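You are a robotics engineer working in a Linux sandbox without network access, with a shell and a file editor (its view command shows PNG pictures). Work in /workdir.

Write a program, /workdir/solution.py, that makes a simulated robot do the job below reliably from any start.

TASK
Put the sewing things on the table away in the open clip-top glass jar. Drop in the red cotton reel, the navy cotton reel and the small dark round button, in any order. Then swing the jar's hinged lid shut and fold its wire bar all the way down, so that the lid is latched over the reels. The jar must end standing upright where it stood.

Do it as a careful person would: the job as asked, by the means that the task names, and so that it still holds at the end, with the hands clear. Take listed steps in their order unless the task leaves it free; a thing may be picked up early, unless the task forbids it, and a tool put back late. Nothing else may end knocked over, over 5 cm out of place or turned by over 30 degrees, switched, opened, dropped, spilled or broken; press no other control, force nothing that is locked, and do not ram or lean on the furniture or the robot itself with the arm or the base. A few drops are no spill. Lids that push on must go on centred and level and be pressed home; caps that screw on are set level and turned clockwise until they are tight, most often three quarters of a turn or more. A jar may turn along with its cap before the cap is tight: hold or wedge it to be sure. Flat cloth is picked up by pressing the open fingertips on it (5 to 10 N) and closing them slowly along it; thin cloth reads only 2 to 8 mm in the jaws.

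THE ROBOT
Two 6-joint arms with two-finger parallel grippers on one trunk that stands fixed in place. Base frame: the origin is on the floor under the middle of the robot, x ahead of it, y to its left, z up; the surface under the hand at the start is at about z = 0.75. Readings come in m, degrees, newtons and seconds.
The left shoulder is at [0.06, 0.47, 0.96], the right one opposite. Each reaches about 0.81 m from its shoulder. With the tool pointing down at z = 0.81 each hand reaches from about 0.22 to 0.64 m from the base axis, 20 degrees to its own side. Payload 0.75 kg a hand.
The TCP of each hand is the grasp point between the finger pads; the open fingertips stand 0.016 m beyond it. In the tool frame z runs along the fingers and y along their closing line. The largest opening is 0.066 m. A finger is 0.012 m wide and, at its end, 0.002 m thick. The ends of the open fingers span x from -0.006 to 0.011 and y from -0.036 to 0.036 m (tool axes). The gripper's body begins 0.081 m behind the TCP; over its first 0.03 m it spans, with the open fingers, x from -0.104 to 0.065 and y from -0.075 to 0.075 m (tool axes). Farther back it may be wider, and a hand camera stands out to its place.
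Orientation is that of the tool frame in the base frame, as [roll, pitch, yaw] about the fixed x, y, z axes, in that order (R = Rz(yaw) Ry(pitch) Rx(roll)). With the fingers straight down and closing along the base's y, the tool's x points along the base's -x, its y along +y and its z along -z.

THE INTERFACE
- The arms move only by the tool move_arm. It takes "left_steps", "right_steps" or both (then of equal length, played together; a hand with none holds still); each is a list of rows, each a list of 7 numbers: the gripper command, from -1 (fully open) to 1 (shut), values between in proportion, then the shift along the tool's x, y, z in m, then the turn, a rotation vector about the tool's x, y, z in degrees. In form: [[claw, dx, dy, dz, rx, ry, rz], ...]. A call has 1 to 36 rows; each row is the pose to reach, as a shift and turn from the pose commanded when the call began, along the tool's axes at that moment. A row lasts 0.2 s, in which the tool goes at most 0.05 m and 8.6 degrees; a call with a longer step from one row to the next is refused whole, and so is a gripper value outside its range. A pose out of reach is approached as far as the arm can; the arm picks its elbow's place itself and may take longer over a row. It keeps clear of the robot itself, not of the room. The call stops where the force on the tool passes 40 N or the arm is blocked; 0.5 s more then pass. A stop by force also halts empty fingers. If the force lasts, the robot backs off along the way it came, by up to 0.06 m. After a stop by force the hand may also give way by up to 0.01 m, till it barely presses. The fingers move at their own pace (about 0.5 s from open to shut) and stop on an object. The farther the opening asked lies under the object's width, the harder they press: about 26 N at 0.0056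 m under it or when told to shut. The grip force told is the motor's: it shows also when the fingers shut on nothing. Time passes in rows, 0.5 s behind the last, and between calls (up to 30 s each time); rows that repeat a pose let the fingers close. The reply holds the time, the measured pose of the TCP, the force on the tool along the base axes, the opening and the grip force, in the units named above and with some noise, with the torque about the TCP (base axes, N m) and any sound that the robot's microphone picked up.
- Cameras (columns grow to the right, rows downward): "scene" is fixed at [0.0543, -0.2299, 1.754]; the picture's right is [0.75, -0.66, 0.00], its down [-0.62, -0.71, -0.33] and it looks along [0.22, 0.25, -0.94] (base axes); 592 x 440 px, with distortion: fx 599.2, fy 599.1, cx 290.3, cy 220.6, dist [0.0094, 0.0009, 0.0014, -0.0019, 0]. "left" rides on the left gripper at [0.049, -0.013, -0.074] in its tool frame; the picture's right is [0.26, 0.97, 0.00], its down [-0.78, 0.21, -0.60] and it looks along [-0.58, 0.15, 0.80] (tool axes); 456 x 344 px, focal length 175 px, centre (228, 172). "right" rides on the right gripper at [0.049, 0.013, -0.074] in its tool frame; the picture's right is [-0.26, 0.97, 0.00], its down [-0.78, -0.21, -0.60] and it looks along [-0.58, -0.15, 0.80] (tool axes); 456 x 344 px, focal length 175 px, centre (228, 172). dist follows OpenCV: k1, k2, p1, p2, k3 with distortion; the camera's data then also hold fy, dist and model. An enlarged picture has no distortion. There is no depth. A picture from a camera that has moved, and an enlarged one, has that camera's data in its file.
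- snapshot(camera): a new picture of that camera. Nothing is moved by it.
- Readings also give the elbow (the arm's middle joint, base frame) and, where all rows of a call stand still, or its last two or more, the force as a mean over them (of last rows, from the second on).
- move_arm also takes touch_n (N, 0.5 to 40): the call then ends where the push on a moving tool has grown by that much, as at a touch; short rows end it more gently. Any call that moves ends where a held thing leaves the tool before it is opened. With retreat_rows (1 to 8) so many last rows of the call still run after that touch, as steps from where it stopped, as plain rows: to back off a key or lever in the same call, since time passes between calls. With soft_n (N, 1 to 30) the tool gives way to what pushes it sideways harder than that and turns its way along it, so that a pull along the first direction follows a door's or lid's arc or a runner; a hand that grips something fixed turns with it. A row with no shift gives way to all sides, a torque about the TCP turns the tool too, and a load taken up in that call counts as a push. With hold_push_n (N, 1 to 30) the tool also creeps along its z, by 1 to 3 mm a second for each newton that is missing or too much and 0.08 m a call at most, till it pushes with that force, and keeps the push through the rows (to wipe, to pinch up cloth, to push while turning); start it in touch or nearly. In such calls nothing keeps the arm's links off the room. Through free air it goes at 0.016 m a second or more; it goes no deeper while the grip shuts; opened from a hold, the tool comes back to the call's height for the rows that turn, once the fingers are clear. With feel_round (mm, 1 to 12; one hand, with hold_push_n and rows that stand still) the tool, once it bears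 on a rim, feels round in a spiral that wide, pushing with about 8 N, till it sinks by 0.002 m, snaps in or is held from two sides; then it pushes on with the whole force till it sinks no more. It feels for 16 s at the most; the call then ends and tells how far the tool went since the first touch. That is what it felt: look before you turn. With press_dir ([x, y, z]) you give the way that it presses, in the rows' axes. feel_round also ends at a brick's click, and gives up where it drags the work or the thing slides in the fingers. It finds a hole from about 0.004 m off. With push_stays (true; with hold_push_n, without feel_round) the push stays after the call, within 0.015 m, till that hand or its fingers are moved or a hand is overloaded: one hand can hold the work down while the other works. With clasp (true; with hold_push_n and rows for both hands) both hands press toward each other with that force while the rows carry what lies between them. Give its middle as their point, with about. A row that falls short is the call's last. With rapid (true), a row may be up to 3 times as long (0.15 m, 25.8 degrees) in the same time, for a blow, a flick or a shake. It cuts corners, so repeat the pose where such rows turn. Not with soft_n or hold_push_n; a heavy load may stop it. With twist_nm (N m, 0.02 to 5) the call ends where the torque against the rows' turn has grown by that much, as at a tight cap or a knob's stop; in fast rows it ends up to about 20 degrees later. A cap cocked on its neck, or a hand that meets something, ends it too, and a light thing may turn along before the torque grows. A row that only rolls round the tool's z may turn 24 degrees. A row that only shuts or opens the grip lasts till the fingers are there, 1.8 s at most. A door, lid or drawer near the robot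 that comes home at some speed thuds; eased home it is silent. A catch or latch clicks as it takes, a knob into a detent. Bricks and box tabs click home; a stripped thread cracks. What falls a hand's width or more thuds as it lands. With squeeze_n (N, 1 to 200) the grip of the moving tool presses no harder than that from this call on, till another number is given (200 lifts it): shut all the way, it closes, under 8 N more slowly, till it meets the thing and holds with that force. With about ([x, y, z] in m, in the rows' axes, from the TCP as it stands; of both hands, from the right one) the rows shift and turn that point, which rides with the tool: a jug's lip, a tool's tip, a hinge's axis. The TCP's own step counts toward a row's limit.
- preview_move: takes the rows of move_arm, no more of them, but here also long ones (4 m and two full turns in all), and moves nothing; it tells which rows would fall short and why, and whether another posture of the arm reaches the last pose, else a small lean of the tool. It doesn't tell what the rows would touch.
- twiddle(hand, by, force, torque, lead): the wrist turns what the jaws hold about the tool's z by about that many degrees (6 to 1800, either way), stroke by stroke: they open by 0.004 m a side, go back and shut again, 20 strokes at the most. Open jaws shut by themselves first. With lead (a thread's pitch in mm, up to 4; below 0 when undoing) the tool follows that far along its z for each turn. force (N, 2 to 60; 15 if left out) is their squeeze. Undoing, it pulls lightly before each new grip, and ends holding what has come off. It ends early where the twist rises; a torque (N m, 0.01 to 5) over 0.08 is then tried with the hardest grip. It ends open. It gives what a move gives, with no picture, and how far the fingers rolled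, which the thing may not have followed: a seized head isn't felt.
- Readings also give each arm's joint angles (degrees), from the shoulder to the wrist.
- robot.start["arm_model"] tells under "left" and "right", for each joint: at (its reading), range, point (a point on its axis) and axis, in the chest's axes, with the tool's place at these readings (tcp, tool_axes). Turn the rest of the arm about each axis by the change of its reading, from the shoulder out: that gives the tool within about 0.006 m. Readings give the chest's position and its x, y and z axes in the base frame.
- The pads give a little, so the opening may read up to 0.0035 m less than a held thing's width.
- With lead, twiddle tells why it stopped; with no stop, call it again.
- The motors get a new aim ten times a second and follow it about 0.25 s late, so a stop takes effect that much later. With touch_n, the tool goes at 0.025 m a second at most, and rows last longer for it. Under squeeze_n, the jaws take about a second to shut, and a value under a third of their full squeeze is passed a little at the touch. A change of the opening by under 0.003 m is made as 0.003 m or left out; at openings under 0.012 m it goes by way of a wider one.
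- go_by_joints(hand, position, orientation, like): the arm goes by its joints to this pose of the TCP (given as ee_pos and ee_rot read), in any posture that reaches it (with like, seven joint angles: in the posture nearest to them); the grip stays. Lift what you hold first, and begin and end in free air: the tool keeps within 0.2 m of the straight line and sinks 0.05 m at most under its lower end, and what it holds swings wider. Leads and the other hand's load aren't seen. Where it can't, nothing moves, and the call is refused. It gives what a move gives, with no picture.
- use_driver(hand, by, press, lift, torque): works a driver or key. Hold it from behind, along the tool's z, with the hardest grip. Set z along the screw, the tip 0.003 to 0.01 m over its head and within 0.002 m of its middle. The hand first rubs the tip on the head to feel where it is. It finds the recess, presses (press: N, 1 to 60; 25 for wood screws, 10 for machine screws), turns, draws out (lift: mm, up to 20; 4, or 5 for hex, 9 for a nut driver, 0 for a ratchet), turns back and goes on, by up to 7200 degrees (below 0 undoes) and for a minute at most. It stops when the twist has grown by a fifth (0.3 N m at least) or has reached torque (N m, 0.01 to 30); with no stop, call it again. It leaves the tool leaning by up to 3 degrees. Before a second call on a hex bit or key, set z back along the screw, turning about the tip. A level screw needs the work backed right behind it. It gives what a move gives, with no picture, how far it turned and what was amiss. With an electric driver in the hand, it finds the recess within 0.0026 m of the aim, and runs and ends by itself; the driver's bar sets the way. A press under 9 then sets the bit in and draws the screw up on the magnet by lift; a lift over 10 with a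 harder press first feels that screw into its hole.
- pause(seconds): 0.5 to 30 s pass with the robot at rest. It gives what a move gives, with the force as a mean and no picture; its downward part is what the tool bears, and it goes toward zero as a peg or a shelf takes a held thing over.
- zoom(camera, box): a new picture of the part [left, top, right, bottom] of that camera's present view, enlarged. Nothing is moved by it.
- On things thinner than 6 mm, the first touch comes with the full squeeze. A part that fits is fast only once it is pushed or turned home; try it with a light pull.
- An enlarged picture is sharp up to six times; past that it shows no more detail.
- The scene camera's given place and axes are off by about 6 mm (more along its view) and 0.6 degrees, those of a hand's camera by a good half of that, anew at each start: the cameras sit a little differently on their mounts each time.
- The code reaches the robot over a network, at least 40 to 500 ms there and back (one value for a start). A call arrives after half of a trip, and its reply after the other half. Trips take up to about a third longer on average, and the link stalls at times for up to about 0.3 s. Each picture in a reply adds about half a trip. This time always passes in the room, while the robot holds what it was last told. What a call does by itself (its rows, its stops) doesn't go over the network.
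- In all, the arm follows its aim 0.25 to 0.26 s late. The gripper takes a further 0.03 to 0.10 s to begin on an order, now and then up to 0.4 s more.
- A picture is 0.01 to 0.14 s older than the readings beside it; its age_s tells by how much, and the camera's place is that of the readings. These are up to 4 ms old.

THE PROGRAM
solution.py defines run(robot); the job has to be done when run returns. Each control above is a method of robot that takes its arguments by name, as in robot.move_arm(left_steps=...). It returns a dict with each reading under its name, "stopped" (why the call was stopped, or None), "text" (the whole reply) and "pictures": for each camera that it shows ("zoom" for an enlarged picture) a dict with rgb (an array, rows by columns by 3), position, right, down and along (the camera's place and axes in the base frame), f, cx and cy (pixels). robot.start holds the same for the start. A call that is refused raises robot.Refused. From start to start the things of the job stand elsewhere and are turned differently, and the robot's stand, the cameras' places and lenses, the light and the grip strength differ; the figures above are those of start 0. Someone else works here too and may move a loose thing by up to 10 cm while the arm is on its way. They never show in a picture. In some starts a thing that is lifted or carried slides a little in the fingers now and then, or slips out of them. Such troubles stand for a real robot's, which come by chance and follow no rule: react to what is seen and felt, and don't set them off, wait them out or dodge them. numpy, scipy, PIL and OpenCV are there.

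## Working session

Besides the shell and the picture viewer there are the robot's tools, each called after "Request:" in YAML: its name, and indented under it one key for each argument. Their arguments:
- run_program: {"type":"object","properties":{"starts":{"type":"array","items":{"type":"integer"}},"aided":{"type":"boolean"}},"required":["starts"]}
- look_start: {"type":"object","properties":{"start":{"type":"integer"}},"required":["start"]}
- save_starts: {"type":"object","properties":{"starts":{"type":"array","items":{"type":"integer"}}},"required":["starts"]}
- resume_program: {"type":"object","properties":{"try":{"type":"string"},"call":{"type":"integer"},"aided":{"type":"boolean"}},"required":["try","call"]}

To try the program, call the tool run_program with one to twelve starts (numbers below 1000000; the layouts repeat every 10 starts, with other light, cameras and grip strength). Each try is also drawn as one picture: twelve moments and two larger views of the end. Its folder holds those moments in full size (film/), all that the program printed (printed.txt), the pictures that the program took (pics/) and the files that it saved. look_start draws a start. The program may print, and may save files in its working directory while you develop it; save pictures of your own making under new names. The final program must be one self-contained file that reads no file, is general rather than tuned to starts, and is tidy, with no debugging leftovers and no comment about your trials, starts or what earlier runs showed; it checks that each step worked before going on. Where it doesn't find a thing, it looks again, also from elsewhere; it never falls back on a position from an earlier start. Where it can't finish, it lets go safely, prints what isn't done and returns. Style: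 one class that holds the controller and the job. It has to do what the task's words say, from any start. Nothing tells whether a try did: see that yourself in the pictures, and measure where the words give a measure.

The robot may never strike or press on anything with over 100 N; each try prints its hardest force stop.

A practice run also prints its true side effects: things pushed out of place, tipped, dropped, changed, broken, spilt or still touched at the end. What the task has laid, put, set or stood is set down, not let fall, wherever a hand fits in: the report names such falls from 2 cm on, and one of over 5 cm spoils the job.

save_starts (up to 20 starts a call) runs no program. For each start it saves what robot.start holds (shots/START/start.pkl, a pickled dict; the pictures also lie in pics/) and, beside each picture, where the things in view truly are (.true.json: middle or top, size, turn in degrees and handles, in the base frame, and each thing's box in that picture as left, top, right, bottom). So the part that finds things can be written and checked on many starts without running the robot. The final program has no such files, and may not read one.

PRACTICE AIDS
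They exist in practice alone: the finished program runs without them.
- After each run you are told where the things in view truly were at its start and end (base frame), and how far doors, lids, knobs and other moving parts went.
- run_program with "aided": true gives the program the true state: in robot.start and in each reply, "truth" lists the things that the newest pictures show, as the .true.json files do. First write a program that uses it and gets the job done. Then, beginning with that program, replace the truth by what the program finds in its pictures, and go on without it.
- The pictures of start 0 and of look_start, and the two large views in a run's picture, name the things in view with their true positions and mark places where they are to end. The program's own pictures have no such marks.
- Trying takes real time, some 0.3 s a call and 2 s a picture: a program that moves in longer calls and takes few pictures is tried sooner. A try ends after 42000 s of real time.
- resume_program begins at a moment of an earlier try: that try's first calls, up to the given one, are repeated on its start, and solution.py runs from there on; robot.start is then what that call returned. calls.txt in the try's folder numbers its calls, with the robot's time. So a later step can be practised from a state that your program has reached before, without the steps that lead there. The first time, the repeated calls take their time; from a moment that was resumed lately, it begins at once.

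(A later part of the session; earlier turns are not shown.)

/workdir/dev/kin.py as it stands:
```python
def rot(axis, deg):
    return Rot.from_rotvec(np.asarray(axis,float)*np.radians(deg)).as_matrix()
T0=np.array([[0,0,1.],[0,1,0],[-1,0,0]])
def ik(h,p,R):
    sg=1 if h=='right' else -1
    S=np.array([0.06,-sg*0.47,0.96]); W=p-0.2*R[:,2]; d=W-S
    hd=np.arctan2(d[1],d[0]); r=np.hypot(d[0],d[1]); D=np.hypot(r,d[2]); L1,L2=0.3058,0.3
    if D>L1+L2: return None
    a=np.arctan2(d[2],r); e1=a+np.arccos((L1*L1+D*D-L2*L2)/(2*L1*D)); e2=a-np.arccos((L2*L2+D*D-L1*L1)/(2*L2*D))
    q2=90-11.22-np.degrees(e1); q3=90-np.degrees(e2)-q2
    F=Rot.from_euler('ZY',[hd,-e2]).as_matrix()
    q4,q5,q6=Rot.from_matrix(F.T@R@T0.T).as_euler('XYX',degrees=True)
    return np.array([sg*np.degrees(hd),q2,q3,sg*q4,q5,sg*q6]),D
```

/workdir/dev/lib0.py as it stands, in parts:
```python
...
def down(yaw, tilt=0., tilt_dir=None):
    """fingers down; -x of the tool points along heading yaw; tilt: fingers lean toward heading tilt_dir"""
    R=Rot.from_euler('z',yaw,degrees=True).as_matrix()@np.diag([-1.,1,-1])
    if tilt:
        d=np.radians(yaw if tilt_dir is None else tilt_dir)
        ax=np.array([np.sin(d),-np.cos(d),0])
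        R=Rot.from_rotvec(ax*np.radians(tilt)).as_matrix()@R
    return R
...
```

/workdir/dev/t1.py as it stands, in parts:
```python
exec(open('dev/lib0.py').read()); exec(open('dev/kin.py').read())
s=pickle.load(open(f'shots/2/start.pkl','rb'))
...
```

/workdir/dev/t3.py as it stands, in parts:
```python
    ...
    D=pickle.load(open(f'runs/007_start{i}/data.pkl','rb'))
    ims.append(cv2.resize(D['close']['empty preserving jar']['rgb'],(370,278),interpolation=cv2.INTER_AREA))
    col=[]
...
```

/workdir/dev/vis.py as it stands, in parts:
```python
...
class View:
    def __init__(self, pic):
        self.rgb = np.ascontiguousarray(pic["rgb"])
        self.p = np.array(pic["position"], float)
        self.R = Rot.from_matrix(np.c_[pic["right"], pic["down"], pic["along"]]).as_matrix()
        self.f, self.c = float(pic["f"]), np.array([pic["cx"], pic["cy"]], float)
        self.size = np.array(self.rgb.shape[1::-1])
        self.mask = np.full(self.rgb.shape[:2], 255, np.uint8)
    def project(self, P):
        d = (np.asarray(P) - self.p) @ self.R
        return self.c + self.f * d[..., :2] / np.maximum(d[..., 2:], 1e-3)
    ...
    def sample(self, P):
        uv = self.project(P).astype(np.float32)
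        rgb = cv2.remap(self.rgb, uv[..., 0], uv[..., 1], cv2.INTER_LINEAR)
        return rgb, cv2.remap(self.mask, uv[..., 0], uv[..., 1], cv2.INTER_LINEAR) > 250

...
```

View /workdir/tmp/a.png

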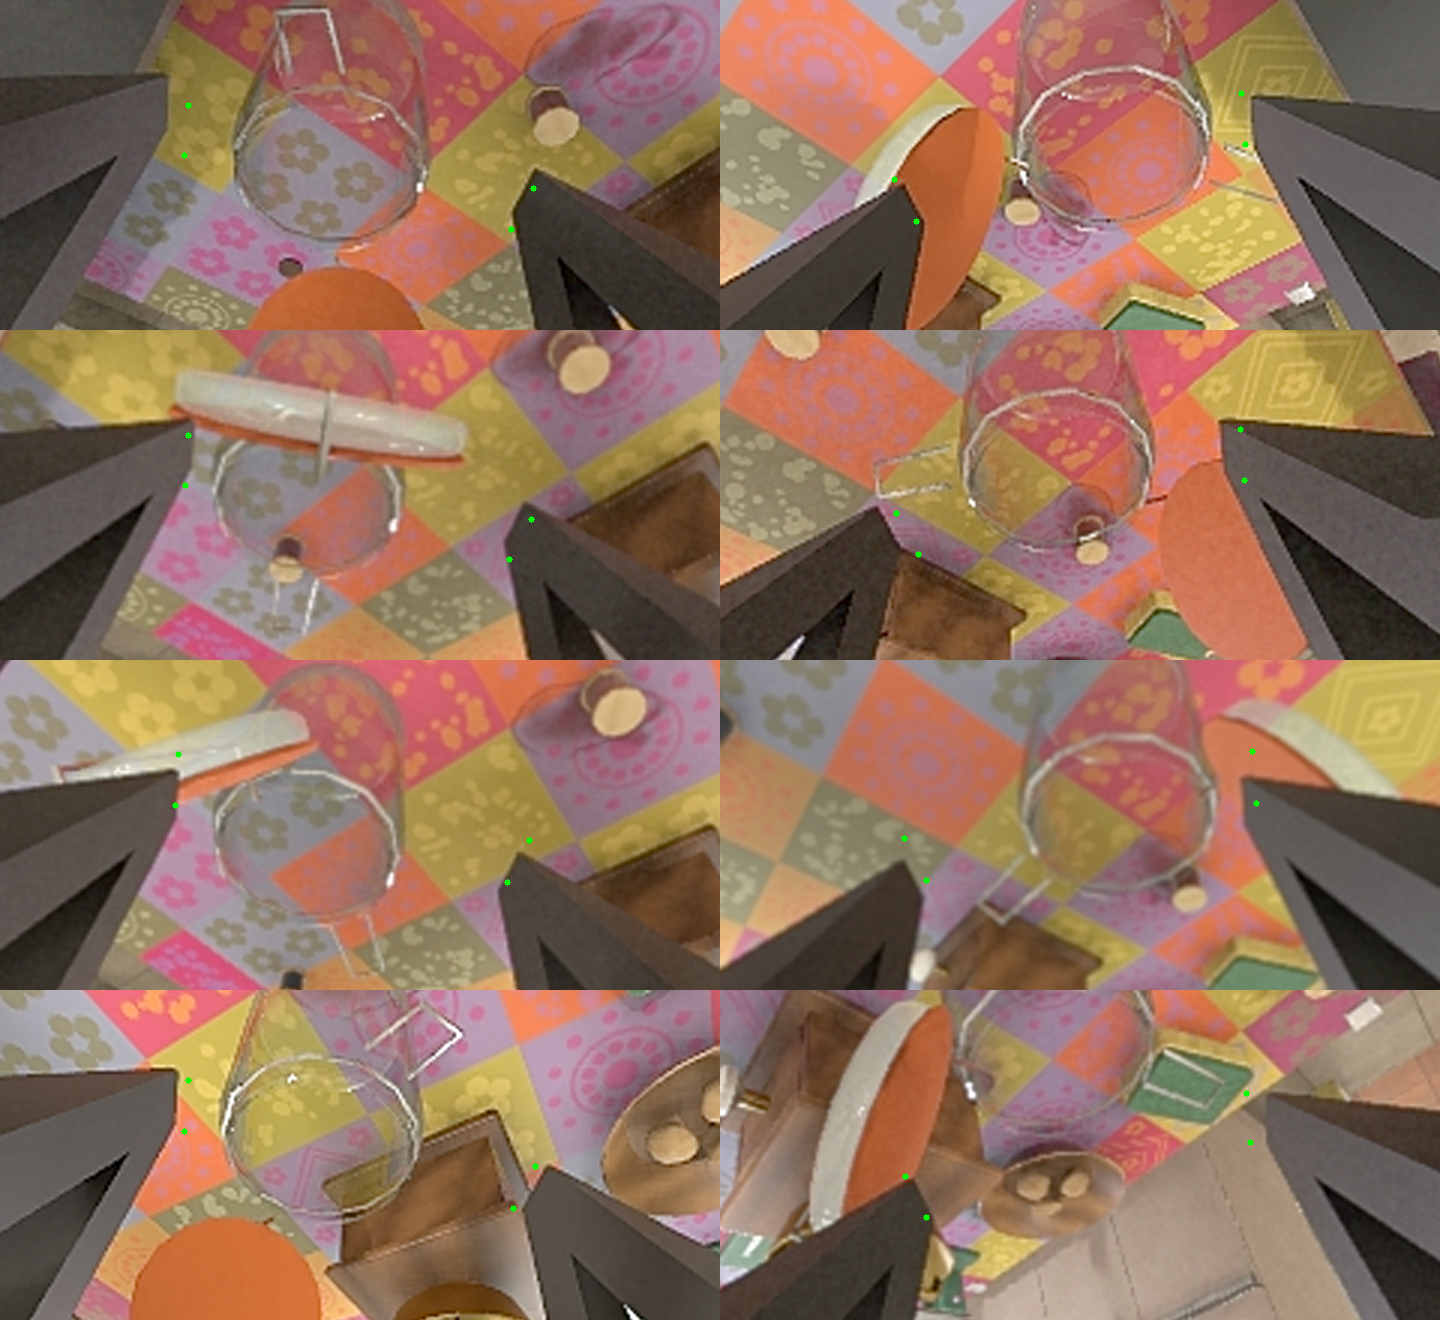

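```bash
cd /workdir; cat > dev/t6.py <<'EOF'
exec(open('dev/lib0.py').read()); exec(open('dev/vis.py').read())
from scipy.optimize import least_squares, minimize
from scipy.ndimage import map_coordinates
def light(rgb):
    f=rgb.astype(np.float32); return np.clip((2*f.max(2)-f.min(2)-40)/130,0,1)
items=[]
for i in range(10):
    D=pickle.load(open(f'runs/007_start{i}/data.pkl','rb'))
    for hand in ('left','right'):
        xs=[x for x in D['hand'] if x[0]==hand]
        h,pic,(p,R)=xs[0]; v=View(pic); v.p=R.T@(v.p-p); v.R=R.T@v.R
        v.im=np.maximum(light(xs[0][1]['rgb']),light(xs[1][1]['rgb'])); items.append(v)
def outline(m):
    segs=[]
    for s in (-1,1):
        A=np.array([m[0],s*.033,.016]); B=np.array([m[1],s*.033,.016])
        C=np.array([m[2],s*m[3],-.02]); Dd=np.array([m[4],s*m[5],-.02])
        for a,b,n in ((C,A,14),(A,B,10),(B,Dd,14)):
            t=np.linspace(.12,.88,n)[:,None]
            segs.append((a+(b-a)*t, np.tile((b-a)*s,(n,1))))
    return np.vstack([x[0] for x in segs]),np.vstack([x[1] for x in segs])
def normals(v,P,T):
    d=v.project(P+T*.01)-v.project(P); d/=np.linalg.norm(d,axis=1,keepdims=True); return np.c_[-d[:,1],d[:,0]]
def score(v,P,N,sh,w):
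    uv=v.project(P-sh[...,None,:])
    g=lambda q: map_coordinates(v.im,[q[...,1],q[...,0]],order=1)
    return (g(uv+w*N)-g(uv-w*N)).mean(-1)
m=np.array([.007,-.003,.019,.050,-.015,.037])
G=np.stack(np.meshgrid(*[np.arange(-9,10,1.5)/1000]*3),-1).reshape(-1,3)
for it in range(4):
    P,T=outline(m); obs=[]; sh=[]
    for v in items:
        N=normals(v,P,T); s=score(v,P,N,G,3); x=G[s.argmax()]
        x=minimize(lambda x:-score(v,P,N,x/1000,1.5),x*1000,method='Nelder-Mead',options=dict(initial_simplex=x*1000+np.r_[np.zeros((1,3)),np.eye(3)],xatol=.02)).x/1000
        uv=v.project(P-x); ts=np.arange(-6,6.01,.25); q=uv[:,None]+ts[None,:,None]*N[:,None]
        pr=map_coordinates(v.im,[q[...,1],q[...,0]],order=1); gr=pr[:,6:]-pr[:,:-6]; k=gr.argmax(1)
        obs.append((uv+ts[3:-3][k][:,None]*N,N,gr.max(1)>.2)); sh.append(x)
    def res(z):
        P,T=outline(z[:6]); S=z[6:].reshape(-1,3); r=[]
        for v,(q,N,ok),x in zip(items,obs,S): r.append((((v.project(P-x)-q)*N).sum(1))[ok])
        return np.r_[np.concatenate(r),S.ravel()/.003*.3,(z[:6]-m)/.01]
    r=least_squares(res,np.r_[m,np.ravel(sh)],loss='soft_l1',f_scale=.5,x_scale=.001); m=r.x[:6]
    print((m*1000).round(1),np.median(abs(r.fun)))
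S=r.x[6:].reshape(-1,3)*1000; print(S.round(1).reshape(10,6),S.std(0),S.mean(0))
print(np.round([float(score(v,P,normals(v,P,T),x/1000,1.5)) for v,x in zip(items,S)],2))
EOF
python3 dev/t6.py
```

```text
[  7.9  -2.1  12.7  64.4 -15.2  36.6] 0.2753762040599822
[  7.7  -2.2  13.3  52.3 -15.4  36.7] 0.2866603955859546
[  7.8  -2.2  13.   55.3 -15.   36.5] 0.27536188287688923
[  7.8  -2.2  12.8  56.5 -15.2  36.6] 0.2775493265396909
[[-4.7  3.1  2.9  1.1 -2.5  1.2]
 [-0.2  1.  -4.3 -2.   2.6 -0.3]
 [ 0.5  2.8  2.3 -0.8  0.5  1. ]
 [ 3.7  1.1  0.4  4.6  1.5  1.4]
 [ 0.6  6.4 -1.1 -5.8 -2.   7.4]
 [ 3.3  0.4 -7.8 -0.3 -0.  -1. ]
 [ 0.9  4.1 -3.1  0.8  2.2 -2.4]
 [-3.5  2.1  4.7  0.2 -2.3  2.5]
 [ 1.3  4.9  3.5  3.  -4.4 -2.9]
 [-1.  -0.3 -0.2 -2.7 -1.2  8.1]] [2.6562 2.6195 3.7247] [-0.0556  0.9886  0.6072]
[0.52 0.68 0.66 0.72 0.63 0.7  0.7  0.73 0.69 0.69 0.53 0.75 0.66 0.7  0.67 0.7  0.61 0.68 0.72 0.62]
```

```bash
cd /workdir
cat > dev/t7.py <<'EOF'
exec(open('dev/lib0.py').read()); exec(open('dev/vis.py').read()); exec(open('dev/kin.py').read())
from scipy.optimize import least_squares, minimize
from scipy.ndimage import map_coordinates
def tensor(rgb,s):
    lab=cv2.GaussianBlur(cv2.cvtColor(rgb,cv2.COLOR_RGB2LAB).astype(np.float32),(0,0),0.8)
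    gx,gy=cv2.Sobel(lab,-1,1,0)/8,cv2.Sobel(lab,-1,0,1)/8
    J=np.dstack([(gx*gx-gy*gy).sum(2),2*(gx*gy).sum(2),(gx*gx+gy*gy).sum(2)])
    J=cv2.GaussianBlur(J,(0,0),s); return J[...,:2]/(J[...,2:]+25)
rows=[]
for i in (0,1,5):
    D=pickle.load(open(f'runs/007_start{i}/data.pkl','rb')); T=D['truth']; v=View(D['close']['empty preserving jar'])
    J=np.array(T['empty preserving jar']['centre']); a=np.radians(T['empty preserving jar']['yaw']-90)
    u=np.array([np.cos(a),np.sin(a),0]); w=np.cross(Z,u); J[2]=0.879
    K=tensor(v.rgb,2.); th=np.linspace(0,2*np.pi,90,endpoint=False); ring=np.c_[np.cos(th),np.sin(th),0*th]
    def sc(d):
        uv=v.project(J+np.r_[d,0]+.046*ring); t=np.roll(uv,1,0)-np.roll(uv,-1,0); an=2*np.arctan2(t[:,0],-t[:,1])
        return (map_coordinates(K[...,0],uv.T[::-1],order=1)*np.cos(an)+map_coordinates(K[...,1],uv.T[::-1],order=1)*np.sin(an)).mean()
    g=np.arange(-.02,.02,.0005); d=max(((x,y) for x in g for y in g),key=sc); J[:2]+=d; print(d,sc(d))
    ims=[]
    for o,e1,n,lo in ((J,u,Z,-.06),(J-.05*u+.011*Z,rot(w,-115)@u,None,-.01),(J+.052*u,rot(w,-20)@u,None,-.04)):
        s=4000; g=np.arange(480)/s
        P=o+(g+lo)[None,:,None]*e1+(g-.06)[:,None,None]*w
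        im=v.sample(P)[0]; im=(255*(im/255.)**0.7).astype(np.uint8)
        for k in range(0,480,40):
            im[k,::3]=(0,255,255); im[::3,k]=(0,255,255); cv2.putText(im,str(round(k/4+lo*1000)),(k,10),0,.35,(255,255,255)); cv2.putText(im,str(round(k/4-60)),(0,k),0,.35,(255,255,255))
        ims.append(im)
    rows.append(np.hstack(ims))
cv2.imwrite('tmp/a.png',np.vstack(rows)[...,::-1])
EOF
python3 dev/t7.py
```

```text
(np.float64(0.006500000000000023), np.float64(-0.003999999999999986)) 0.3880038404173959
(np.float64(0.005000000000000022), np.float64(0.006000000000000023)) 0.3158357018386848
(np.float64(0.011500000000000028), np.float64(-0.006999999999999989)) 0.1946287950794568
```

View /workdir/tmp/a.png

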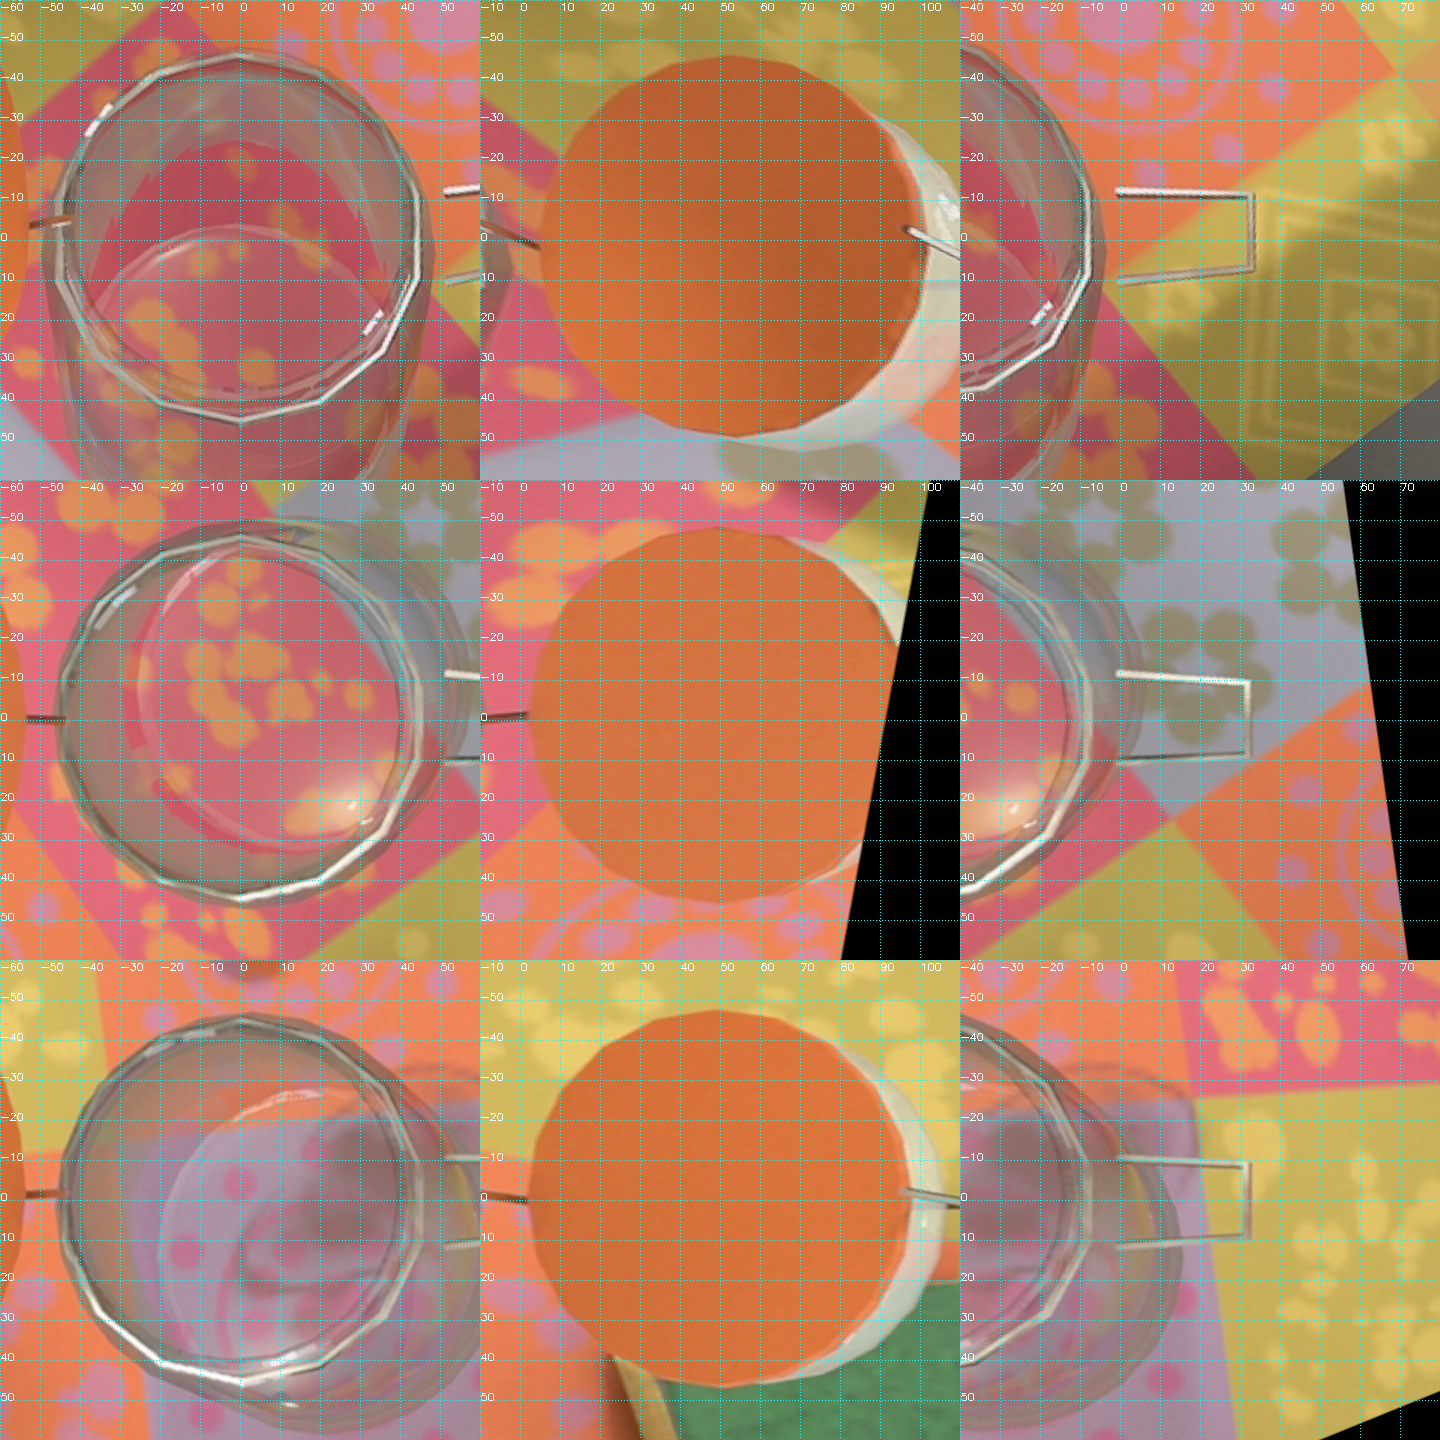

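```bash
cd /workdir
mkdir -p src; cat > src/a_head.py <<'EOF'
from types import SimpleNamespace

import cv2
import numpy as np
from scipy.ndimage import map_coordinates, maximum_filter
from scipy.optimize import least_squares, minimize
from scipy.spatial.transform import Rotation

X, Y, Z = np.eye(3)
TABLE = 0.75
AREA = np.array([[0.12, -0.50], [0.86, 0.50]])      # corners of the mapped part of the table

# The things. The jar's frame has x from its axis toward the wire bar, and z as the base's.
REEL_RADIUS, REEL_HEIGHT = 0.014, 0.034
BUTTON_RADIUS, BUTTON_HEIGHT = 0.012, 0.005
JAR_RADIUS, MOUTH_RADIUS, RIM = 0.050, 0.040, TABLE + 0.140
RING_RADIUS, RING_LEVEL = 0.0453, TABLE + 0.129
LID_RADIUS, LID_THICKNESS, LID_OPEN = 0.0473, 0.013, 115.0
LID_PIVOT = np.array([-0.050, 0.0, RIM])
BAR_LENGTH, BAR_OPEN = 0.032, 110.0
BAR_PIVOT = np.array([0.052, 0.0, RING_LEVEL])


# ---------------------------------------------------------------- geometry

def unit(v):
    return np.asarray(v, float) / np.linalg.norm(v, axis=-1, keepdims=True)


def turn(axis, degrees):
    return Rotation.from_rotvec(np.multiply.outer(np.radians(degrees), axis)).as_matrix()


def heading(v):
    return np.degrees(np.arctan2(v[1], v[0]))


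def circle(n, start=0.0):
    a = np.radians(start) + np.arange(n) * 2 * np.pi / n
    return np.c_[np.cos(a), np.sin(a), np.zeros(n)]


def lattice(*axes):
    return np.stack(np.meshgrid(*axes, indexing="ij"), -1).reshape(-1, len(axes))


def from_jar(jar, points):
    """Points of the jar's frame in the base frame; a jar is (x, y, rise, heading of its bar)."""
    jar = np.asarray(jar, float)
    return np.asarray(points) @ np.swapaxes(turn(Z, jar[..., 3]), -1, -2) + (jar[:, None, :3] if jar.ndim > 1 else jar[:3])


def on_lid(points, angle):
    """Points given from the hinge of the shut lid, with the lid opened by that angle."""
    return LID_PIVOT + np.asarray(points) @ turn(Y, -angle).T


def on_bar(points, angle):
    """Points given from the pivot of the bar, x along it, with the bar raised by that angle."""
    return BAR_PIVOT + np.asarray(points) @ turn(Y, 90 - angle).T


EOF
cat > src/b_vision.py <<'EOF'
# ---------------------------------------------------------------- pictures

def make_view(picture):
    rgb = np.ascontiguousarray(picture["rgb"])
    axes = Rotation.from_matrix(np.c_[picture["right"], picture["down"], picture["along"]]).as_matrix()
    return SimpleNamespace(rgb=rgb, seen=np.ones(rgb.shape[:2], bool), p=np.array(picture["position"], float),
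                           R=axes, f=float(picture["f"]), c=np.array([picture["cx"], picture["cy"]]) - 0.5)


def project(view, points):
    d = (np.asarray(points) - view.p) @ view.R
    return view.c + view.f * d[..., :2] / np.maximum(d[..., 2:], 1e-3)


def on_level(view, pixels, z):
    rays = (np.asarray(pixels, float) - view.c) / view.f @ view.R[:, :2].T + view.R[:, 2]
    return view.p + rays * (z - view.p[2]) / rays[..., 2:]


def read(image, pixels):
    return map_coordinates(image, [pixels[..., 1], pixels[..., 0]], order=1)


def levelled(views, area=AREA, step=0.001, slant=3.0):
    """Pictures from one place, joined and redrawn as if the camera looked straight down."""
    xs, ys = (np.arange(lo, hi, step) for lo, hi in zip(*area))
    ground = lattice(xs, ys, [TABLE]).reshape(len(xs), len(ys), 3)
    eye = views[0].p
    rgb, seen = np.zeros(ground.shape, np.uint8), np.zeros(ground.shape[:2], bool)
    steep = np.linalg.norm(ground - eye, axis=2) < slant * (eye[2] - TABLE)
    for view in views:
        uv = project(view, ground).astype(np.float32)
        new = steep & ~seen & (cv2.remap(view.seen.astype(np.float32), uv, None, cv2.INTER_LINEAR) > 0.99)
        rgb[new] = cv2.remap(view.rgb, uv, None, cv2.INTER_LINEAR)[new]
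        seen |= new
    return SimpleNamespace(rgb=rgb, seen=seen, p=eye, R=np.c_[Y, X, -Z], f=(eye[2] - TABLE) / step,
                           c=(eye[1::-1] - area[0][::-1]) / step)


def lab(rgb):
    return cv2.cvtColor(rgb, cv2.COLOR_RGB2LAB).astype(np.float32)


def edge_field(view, blur, floor=5.0):
    """At each pixel the doubled angle of the colour gradient, as a vector of length 0 to 1."""
    smooth = cv2.GaussianBlur(lab(view.rgb), (0, 0), 0.8)
    gx, gy = cv2.Sobel(smooth, -1, 1, 0) / 8, cv2.Sobel(smooth, -1, 0, 1) / 8
    tensor = np.dstack([(gx * gx - gy * gy).sum(2), (2 * gx * gy).sum(2), (gx * gx + gy * gy).sum(2)])
    tensor *= cv2.erode(view.seen.astype(np.uint8), np.ones((7, 7)))[..., None]
    return cv2.GaussianBlur(tensor[..., :2] / (tensor[..., 2:] + floor ** 2), (0, 0), blur)


def edge_support(view, field, starts, ends):
    """How well the picture's edges follow each short stretch of a model."""
    a, b = project(view, starts), project(view, ends)
    along, middle = unit(b - a + 1e-9), (a + b) / 2
    return (read(field[..., 0], middle) * (along[..., 1] ** 2 - along[..., 0] ** 2)
            - read(field[..., 1], middle) * 2 * along[..., 0] * along[..., 1])


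def round_edges(field, radius):
    """For every pixel of a levelled view, how well a circle round it follows the edges."""
    n = int(radius) + 2
    dx, dy = np.meshgrid(*[np.arange(-n, n + 1, dtype=np.float32)] * 2)
    r = np.hypot(dx, dy) + 1e-6
    band = np.clip(1 - abs(r - radius), 0, 1).astype(np.float32)
    band /= band.sum() * r * r
    return cv2.filter2D(field[..., 0], -1, band * (dx * dx - dy * dy)) + cv2.filter2D(field[..., 1], -1, band * 2 * dx * dy)


def peaks(score, spacing, count, least):
    rows, columns = np.nonzero((score == maximum_filter(score, int(spacing))) & (score > least))
    order = np.argsort(-score[rows, columns])[:count]
    return np.c_[columns, rows][order]


def climb(score, guess, steps):
    """The nearest maximum of a function, and its value."""
    guess, steps = np.asarray(guess, float), np.asarray(steps, float)
    simplex = np.r_[np.zeros((1, len(guess))), np.eye(len(guess))]
    best = minimize(lambda x: -score(guess + x * steps), simplex[0], method="Nelder-Mead",
                    options=dict(initial_simplex=simplex, xatol=0.03, fatol=1e-4))
    return guess + best.x * steps, -best.fun


def stretches(corners, pieces):
    """A line through these corners, cut up: the starts and the ends of its pieces."""
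    corners = np.asarray(corners, float)
    at = np.arange((len(corners) - 1) * pieces + 1) / pieces
    points = np.stack([np.interp(at, np.arange(len(corners)), c) for c in corners.T], -1)
    return np.array([points[:-1], points[1:]])


def closed(corners):
    return np.r_[corners, corners[:1]]


def tint(rgb, green, blue, spread):
    """How near each pixel's shares of green and blue, against red, are to these: 0 to 1."""
    f = rgb.astype(np.float32) + 1
    return np.exp(-0.5 * (((f[..., 1] / f[..., 0] - green) / spread[0]) ** 2 + ((f[..., 2] / f[..., 0] - blue) / spread[1]) ** 2))


def roughness(rgb, size):
    values = lab(rgb)
    mean = cv2.blur(values, (size, size))
    return np.sqrt(np.maximum(cv2.blur(values * values, (size, size)) - mean * mean, 0).sum(2))


# ---------------------------------------------------------------- finding the jar

def ring_outline():
    return stretches(closed(RING_RADIUS * circle(14, 90)) + RING_LEVEL * Z, 5)


def lid_outline(angle):
    return stretches(on_lid(closed(LID_RADIUS * circle(20)) + JAR_RADIUS * X, angle), 4)


def bar_outline(angle):
    return stretches(on_bar([[0, -0.011, 0], [BAR_LENGTH, -0.009, 0], [BAR_LENGTH, 0.009, 0], [0, 0.011, 0]], angle), 10)


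def jar_support(view, field, jars, outline):
    return edge_support(view, field, from_jar(jars, outline[0]), from_jar(jars, outline[1])).mean(-1)


def find_open_jar(top):
    """Search a levelled view for the neck ring with the open lid on one side and the bar on the other."""
    field = edge_field(top, 1.0)
    rings = round_edges(field, 0.99 * RING_RADIUS * top.f / (top.p[2] - RING_LEVEL))
    seal = tint(top.rgb, 0.40, 0.15, (0.10, 0.12)) * (roughness(top.rgb, 7) < 7)
    outline = np.concatenate([ring_outline(), lid_outline(LID_OPEN), bar_outline(BAR_OPEN)], 1)
    face = on_lid(np.vstack([r * circle(12) for r in (0.012, 0.024, 0.036)]) + JAR_RADIUS * X, LID_OPEN)

    def score(jars):
        return jar_support(top, field, jars, outline) + 0.3 * read(seal, project(top, from_jar(jars, face))).mean(-1)

    found = []
    for pixel in peaks(rings, 9, 12, 0.03):
        x, y, _ = on_level(top, pixel, RING_LEVEL)
        jars = lattice([x], [y], [0.0], np.arange(0, 360, 2))
        found.append(climb(score, jars[score(jars).argmax()], [0.001, 0.001, 0.005, 1.5]))
    return max(found, key=lambda f: f[1], default=(None, 0.0))


def fit_jar(views, guess, outline, rise=0.008):
    """The jar's place that agrees best with these close views, and the agreement."""
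    jar = np.array(guess, float)
    for blur in (0.0015, 0.0006):
        fields = [edge_field(v, max(0.7, blur * v.f / np.linalg.norm(from_jar(jar, RIM * Z) - v.p)), 8.0) for v in views]
        jar, support = climb(lambda j: np.mean([jar_support(v, f, j, outline) for v, f in zip(views, fields)])
                             - 0.002 * (j[2] / rise) ** 2, jar, [blur, blur, 2 * blur, 1.0])
    return jar, support


EOF
cat > dev/t8.py <<'EOF'
import pickle,time
exec(open('src/a_head.py').read()); exec(open('src/b_vision.py').read())
np.set_printoptions(precision=3, suppress=True, linewidth=200)
for i in range(10):
    D=pickle.load(open(f'runs/007_start{i}/data.pkl','rb')); T=D['truth']; t=time.time()
    top=levelled([make_view(x) for x in D['tiles']])
    j,s=find_open_jar(top); J=T['empty preserving jar']
    f=lambda j: np.r_[(j[:2]-J['centre'][:2])*1000,j[2]*1000,(j[3]-J['yaw']+90+180)%360-180].round(1)
    v=make_view(D['close']['empty preserving jar'])
    j2,s2=fit_jar([v],j,np.concatenate([ring_outline(), lid_outline(LID_OPEN), bar_outline(BAR_OPEN)], 1),0.02)
    fld=edge_field(v,2,8.)
    print(i,f(j),round(s,2),f(j2),round(s2,2),[round(float(jar_support(v,fld,j2,o)),2) for o in (ring_outline(), lid_outline(LID_OPEN), bar_outline(BAR_OPEN))],round(time.time()-t,1))
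EOF
python3 dev/t8.py
```

```text
0 [ 2.4 -8.3 16.2 -0.4] 0.98 [ 2.6 -8.3 16.1 -0.5] 0.58 [0.59, 0.41, 0.58] 0.8
1 [4.3 5.  1.1 0. ] 0.86 [4.7 4.6 2.3 0.1] 0.47 [0.54, 0.25, 0.54] 0.7
2 [-9.9  3.3 29.4  0.1] 0.87 [-9.7  3.3 26.9  0.4] 0.51 [0.57, 0.32, 0.59] 0.7
3 [-5.9  3.2 10.6 -0.7] 0.88 [-6.3  2.8  9.  -0.7] 0.56 [0.57, 0.41, 0.55] 0.7
4 [-1.3  4.7 21.1 -0.4] 0.77 [ 0.5  5.5 16.  -0.2] 0.54 [0.57, 0.37, 0.55] 0.7
5 [12.3 -8.7  6.6  0.2] 0.96 [12.1 -8.   4.3  0.2] 0.6 [0.57, 0.48, 0.52] 0.7
6 [-3.3 -4.7 24.4  0.4] 0.81 [-2.8 -5.6 24.3  0.1] 0.47 [0.54, 0.25, 0.61] 0.7
7 [ 3.3 -4.3 31.8 -0.9] 0.93 [ 3.7 -4.1 31.5 -0.8] 0.57 [0.57, 0.41, 0.65] 0.7
8 [ 0.5  8.1 24.7  0.7] 0.9 [ 0.4  8.2 30.   0.9] 0.55 [0.62, 0.34, 0.55] 0.7
9 [ 7.6 -6.4 40.6 -0.7] 0.96 [ 8.2 -6.8 35.2 -0.1] 0.59 [0.55, 0.45, 0.56] 0.7
```

```bash
cd /workdir; cat > src/b2_things.py <<'EOF'
# ---------------------------------------------------------------- finding the sewing things

def wooden(rgb):
    """The bare ends of a reel."""
    pale = np.clip((rgb[..., 0] - 200.0) / 55, 0, 1)
    return tint(rgb, 0.78 + 0.06 * pale, 0.52 + 0.06 * pale, (0.08, 0.09)) * np.clip((rgb[..., 0] - 70.0) / 40, 0, 1)


def dark_brown(rgb):
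    return tint(rgb, 0.72, 0.56, (0.11, 0.16)) * np.clip((150.0 - rgb[..., 0]) / 40, 0, 1)


KINDS = {"reel": (REEL_RADIUS, REEL_HEIGHT, wooden), "button": (BUTTON_RADIUS, BUTTON_HEIGHT, dark_brown)}


def find_discs(top, kind, count=6):
    """Round tops of this kind's size and colour in a levelled view: (place, score), best first."""
    radius, height, colour = KINDS[kind]
    r = 0.98 * radius * top.f / (top.p[2] - TABLE - height)
    rim = round_edges(edge_field(top, 0.08 * r), r)
    core = cv2.getStructuringElement(cv2.MORPH_ELLIPSE, (2 * int(0.75 * r) + 1,) * 2).astype(np.float32)
    fill = cv2.filter2D((colour(top.rgb) * top.seen).astype(np.float32), -1, core / core.sum())
    score = np.maximum(rim, 0) * fill
    return [(on_level(top, at, TABLE + height), float(score[at[1], at[0]])) for at in peaks(score, 2 * r, count, 0.03)]


EOF
cat > dev/t9.py <<'EOF'
import pickle,time
for f in ('a_head','b_vision','b2_things'): exec(open(f'src/{f}.py').read())
np.set_printoptions(precision=3, suppress=True, linewidth=200)
for i in range(10):
    D=pickle.load(open(f'runs/007_start{i}/data.pkl','rb')); T=D['truth']; t=time.time()
    top=levelled([make_view(x) for x in D['tiles']])
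    for kind,names in (('reel',('red cotton reel','navy cotton reel')),('button',('coat button',))):
        out=[]
        for p,s in find_discs(top,kind,5):
            ok=any(np.linalg.norm(p[:2]-T[n]['centre'][:2])<.025 for n in names)
            out.append(f'*{s:.2f}' if ok else f'{s:.2f}({p[0]:.2f},{p[1]:.2f})')
        print(i,kind,*out)
EOF
python3 dev/t9.py
```

```text
0 reel *0.77 *0.76 0.36(0.61,0.22) 0.33(0.62,0.25) 0.32(0.58,0.25)
0 button *0.71 0.18(0.75,0.22) 0.17(0.35,0.01) 0.16(0.69,0.02) 0.16(0.64,0.14)
1 reel *0.78 *0.77 0.44(0.65,0.28) 0.39(0.67,0.31) 0.39(0.63,0.31)
1 button *0.52 0.19(0.69,0.29) 0.15(0.72,0.04) 0.15(0.71,0.07) 0.14(0.19,0.35)
2 reel *0.66 *0.45 0.22(0.40,-0.16) 0.19(0.59,0.23) 0.18(0.20,-0.37)
2 button *0.53 0.12(0.52,-0.01) 0.11(0.63,0.24) 0.10(0.59,-0.01) 0.10(0.40,0.08)
3 reel *0.72 *0.66 0.15(0.77,0.03) 0.08(0.69,0.08) 0.06(0.45,-0.24)
3 button 0.24(0.77,0.03) 0.13(0.18,0.03) 0.12(0.16,0.04) 0.11(0.62,0.16) 0.11(0.65,0.09)
4 reel *0.74 0.56(0.63,0.32) *0.55 0.51(0.59,0.32) 0.47(0.61,0.28)
4 button *0.59 0.26(0.72,0.25) 0.22(0.64,0.04) 0.18(0.71,0.08) 0.17(0.71,0.06)
5 reel *0.83 *0.78 0.43(0.59,0.30) 0.43(0.63,0.30) 0.40(0.61,0.27)
5 button *0.63 0.21(0.40,0.12) 0.18(0.55,0.15) 0.15(0.67,0.15) 0.15(0.18,0.06)
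6 reel *0.81 *0.74 0.26(0.61,0.32) 0.26(0.62,0.36) 0.23(0.58,0.36)
6 button *0.69 0.26(0.72,0.22) 0.26(0.72,0.09) 0.21(0.73,0.25) 0.15(0.36,0.22)
7 reel *0.66 *0.66 0.57(0.58,0.36) 0.54(0.62,0.36) 0.50(0.61,0.33)
7 button *0.64 0.22(0.64,0.33) 0.18(0.55,0.22) 0.18(0.55,0.17) 0.15(0.61,0.36)
8 reel *0.74 *0.70 0.38(0.60,0.28) 0.35(0.62,0.32) 0.34(0.58,0.32)
8 button *0.65 0.28(0.65,0.19) 0.23(0.69,0.04) 0.22(0.69,0.16) 0.14(0.63,0.29)
9 reel *0.74 *0.70 0.36(0.68,0.31) 0.33(0.67,0.27) 0.33(0.64,0.31)
9 button *0.58 0.15(0.69,0.03) 0.15(0.20,-0.13) 0.15(0.20,0.34) 0.14(0.60,0.16)
```

```bash
cd /workdir; cat > dev/t10.py <<'EOF'
import pickle,time
for f in ('a_head','b_vision','b2_things'): exec(open(f'src/{f}.py').read())
ims=[];ms=[]
def foreign(top):
    f=cv2.GaussianBlur(top.rgb.astype(np.float32),(0,0),1.0)+1
    r,g,b=f[...,0],f[...,1],f[...,2]
    hue=(g-b)/np.maximum(r-b,1)
    brown=(hue>0.30)&(hue<0.66)&(r>b*1.25)&(g<0.76*r)&(g>0.48*r)
    dark=f.max(2)<45
    green=g>1.15*r
    return np.dstack([brown,green,dark]).astype(np.uint8)*255
for i in (0,2,4,6,7):
    D=pickle.load(open(f'runs/007_start{i}/data.pkl','rb')); T=D['truth']; t=time.time()
    top=levelled([make_view(x) for x in D['tiles']])
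    im=top.rgb.copy()
    for x in (0.15,0.16,0.17):
        u=project(top,[[x,-.5,.833],[x,.5,.833]]).round().astype(int); cv2.line(im,tuple(u[0]),tuple(u[1]),(0,255,255),1)
    ims.append(cv2.resize(np.hstack([im,foreign(top)]),None,fx=.37*1.6,fy=.37*1.6,interpolation=cv2.INTER_AREA))
cv2.imwrite('tmp/a.png',np.vstack(ims[:4])[...,::-1])
EOF
python3 dev/t10.py
```

```text
(no output)
```

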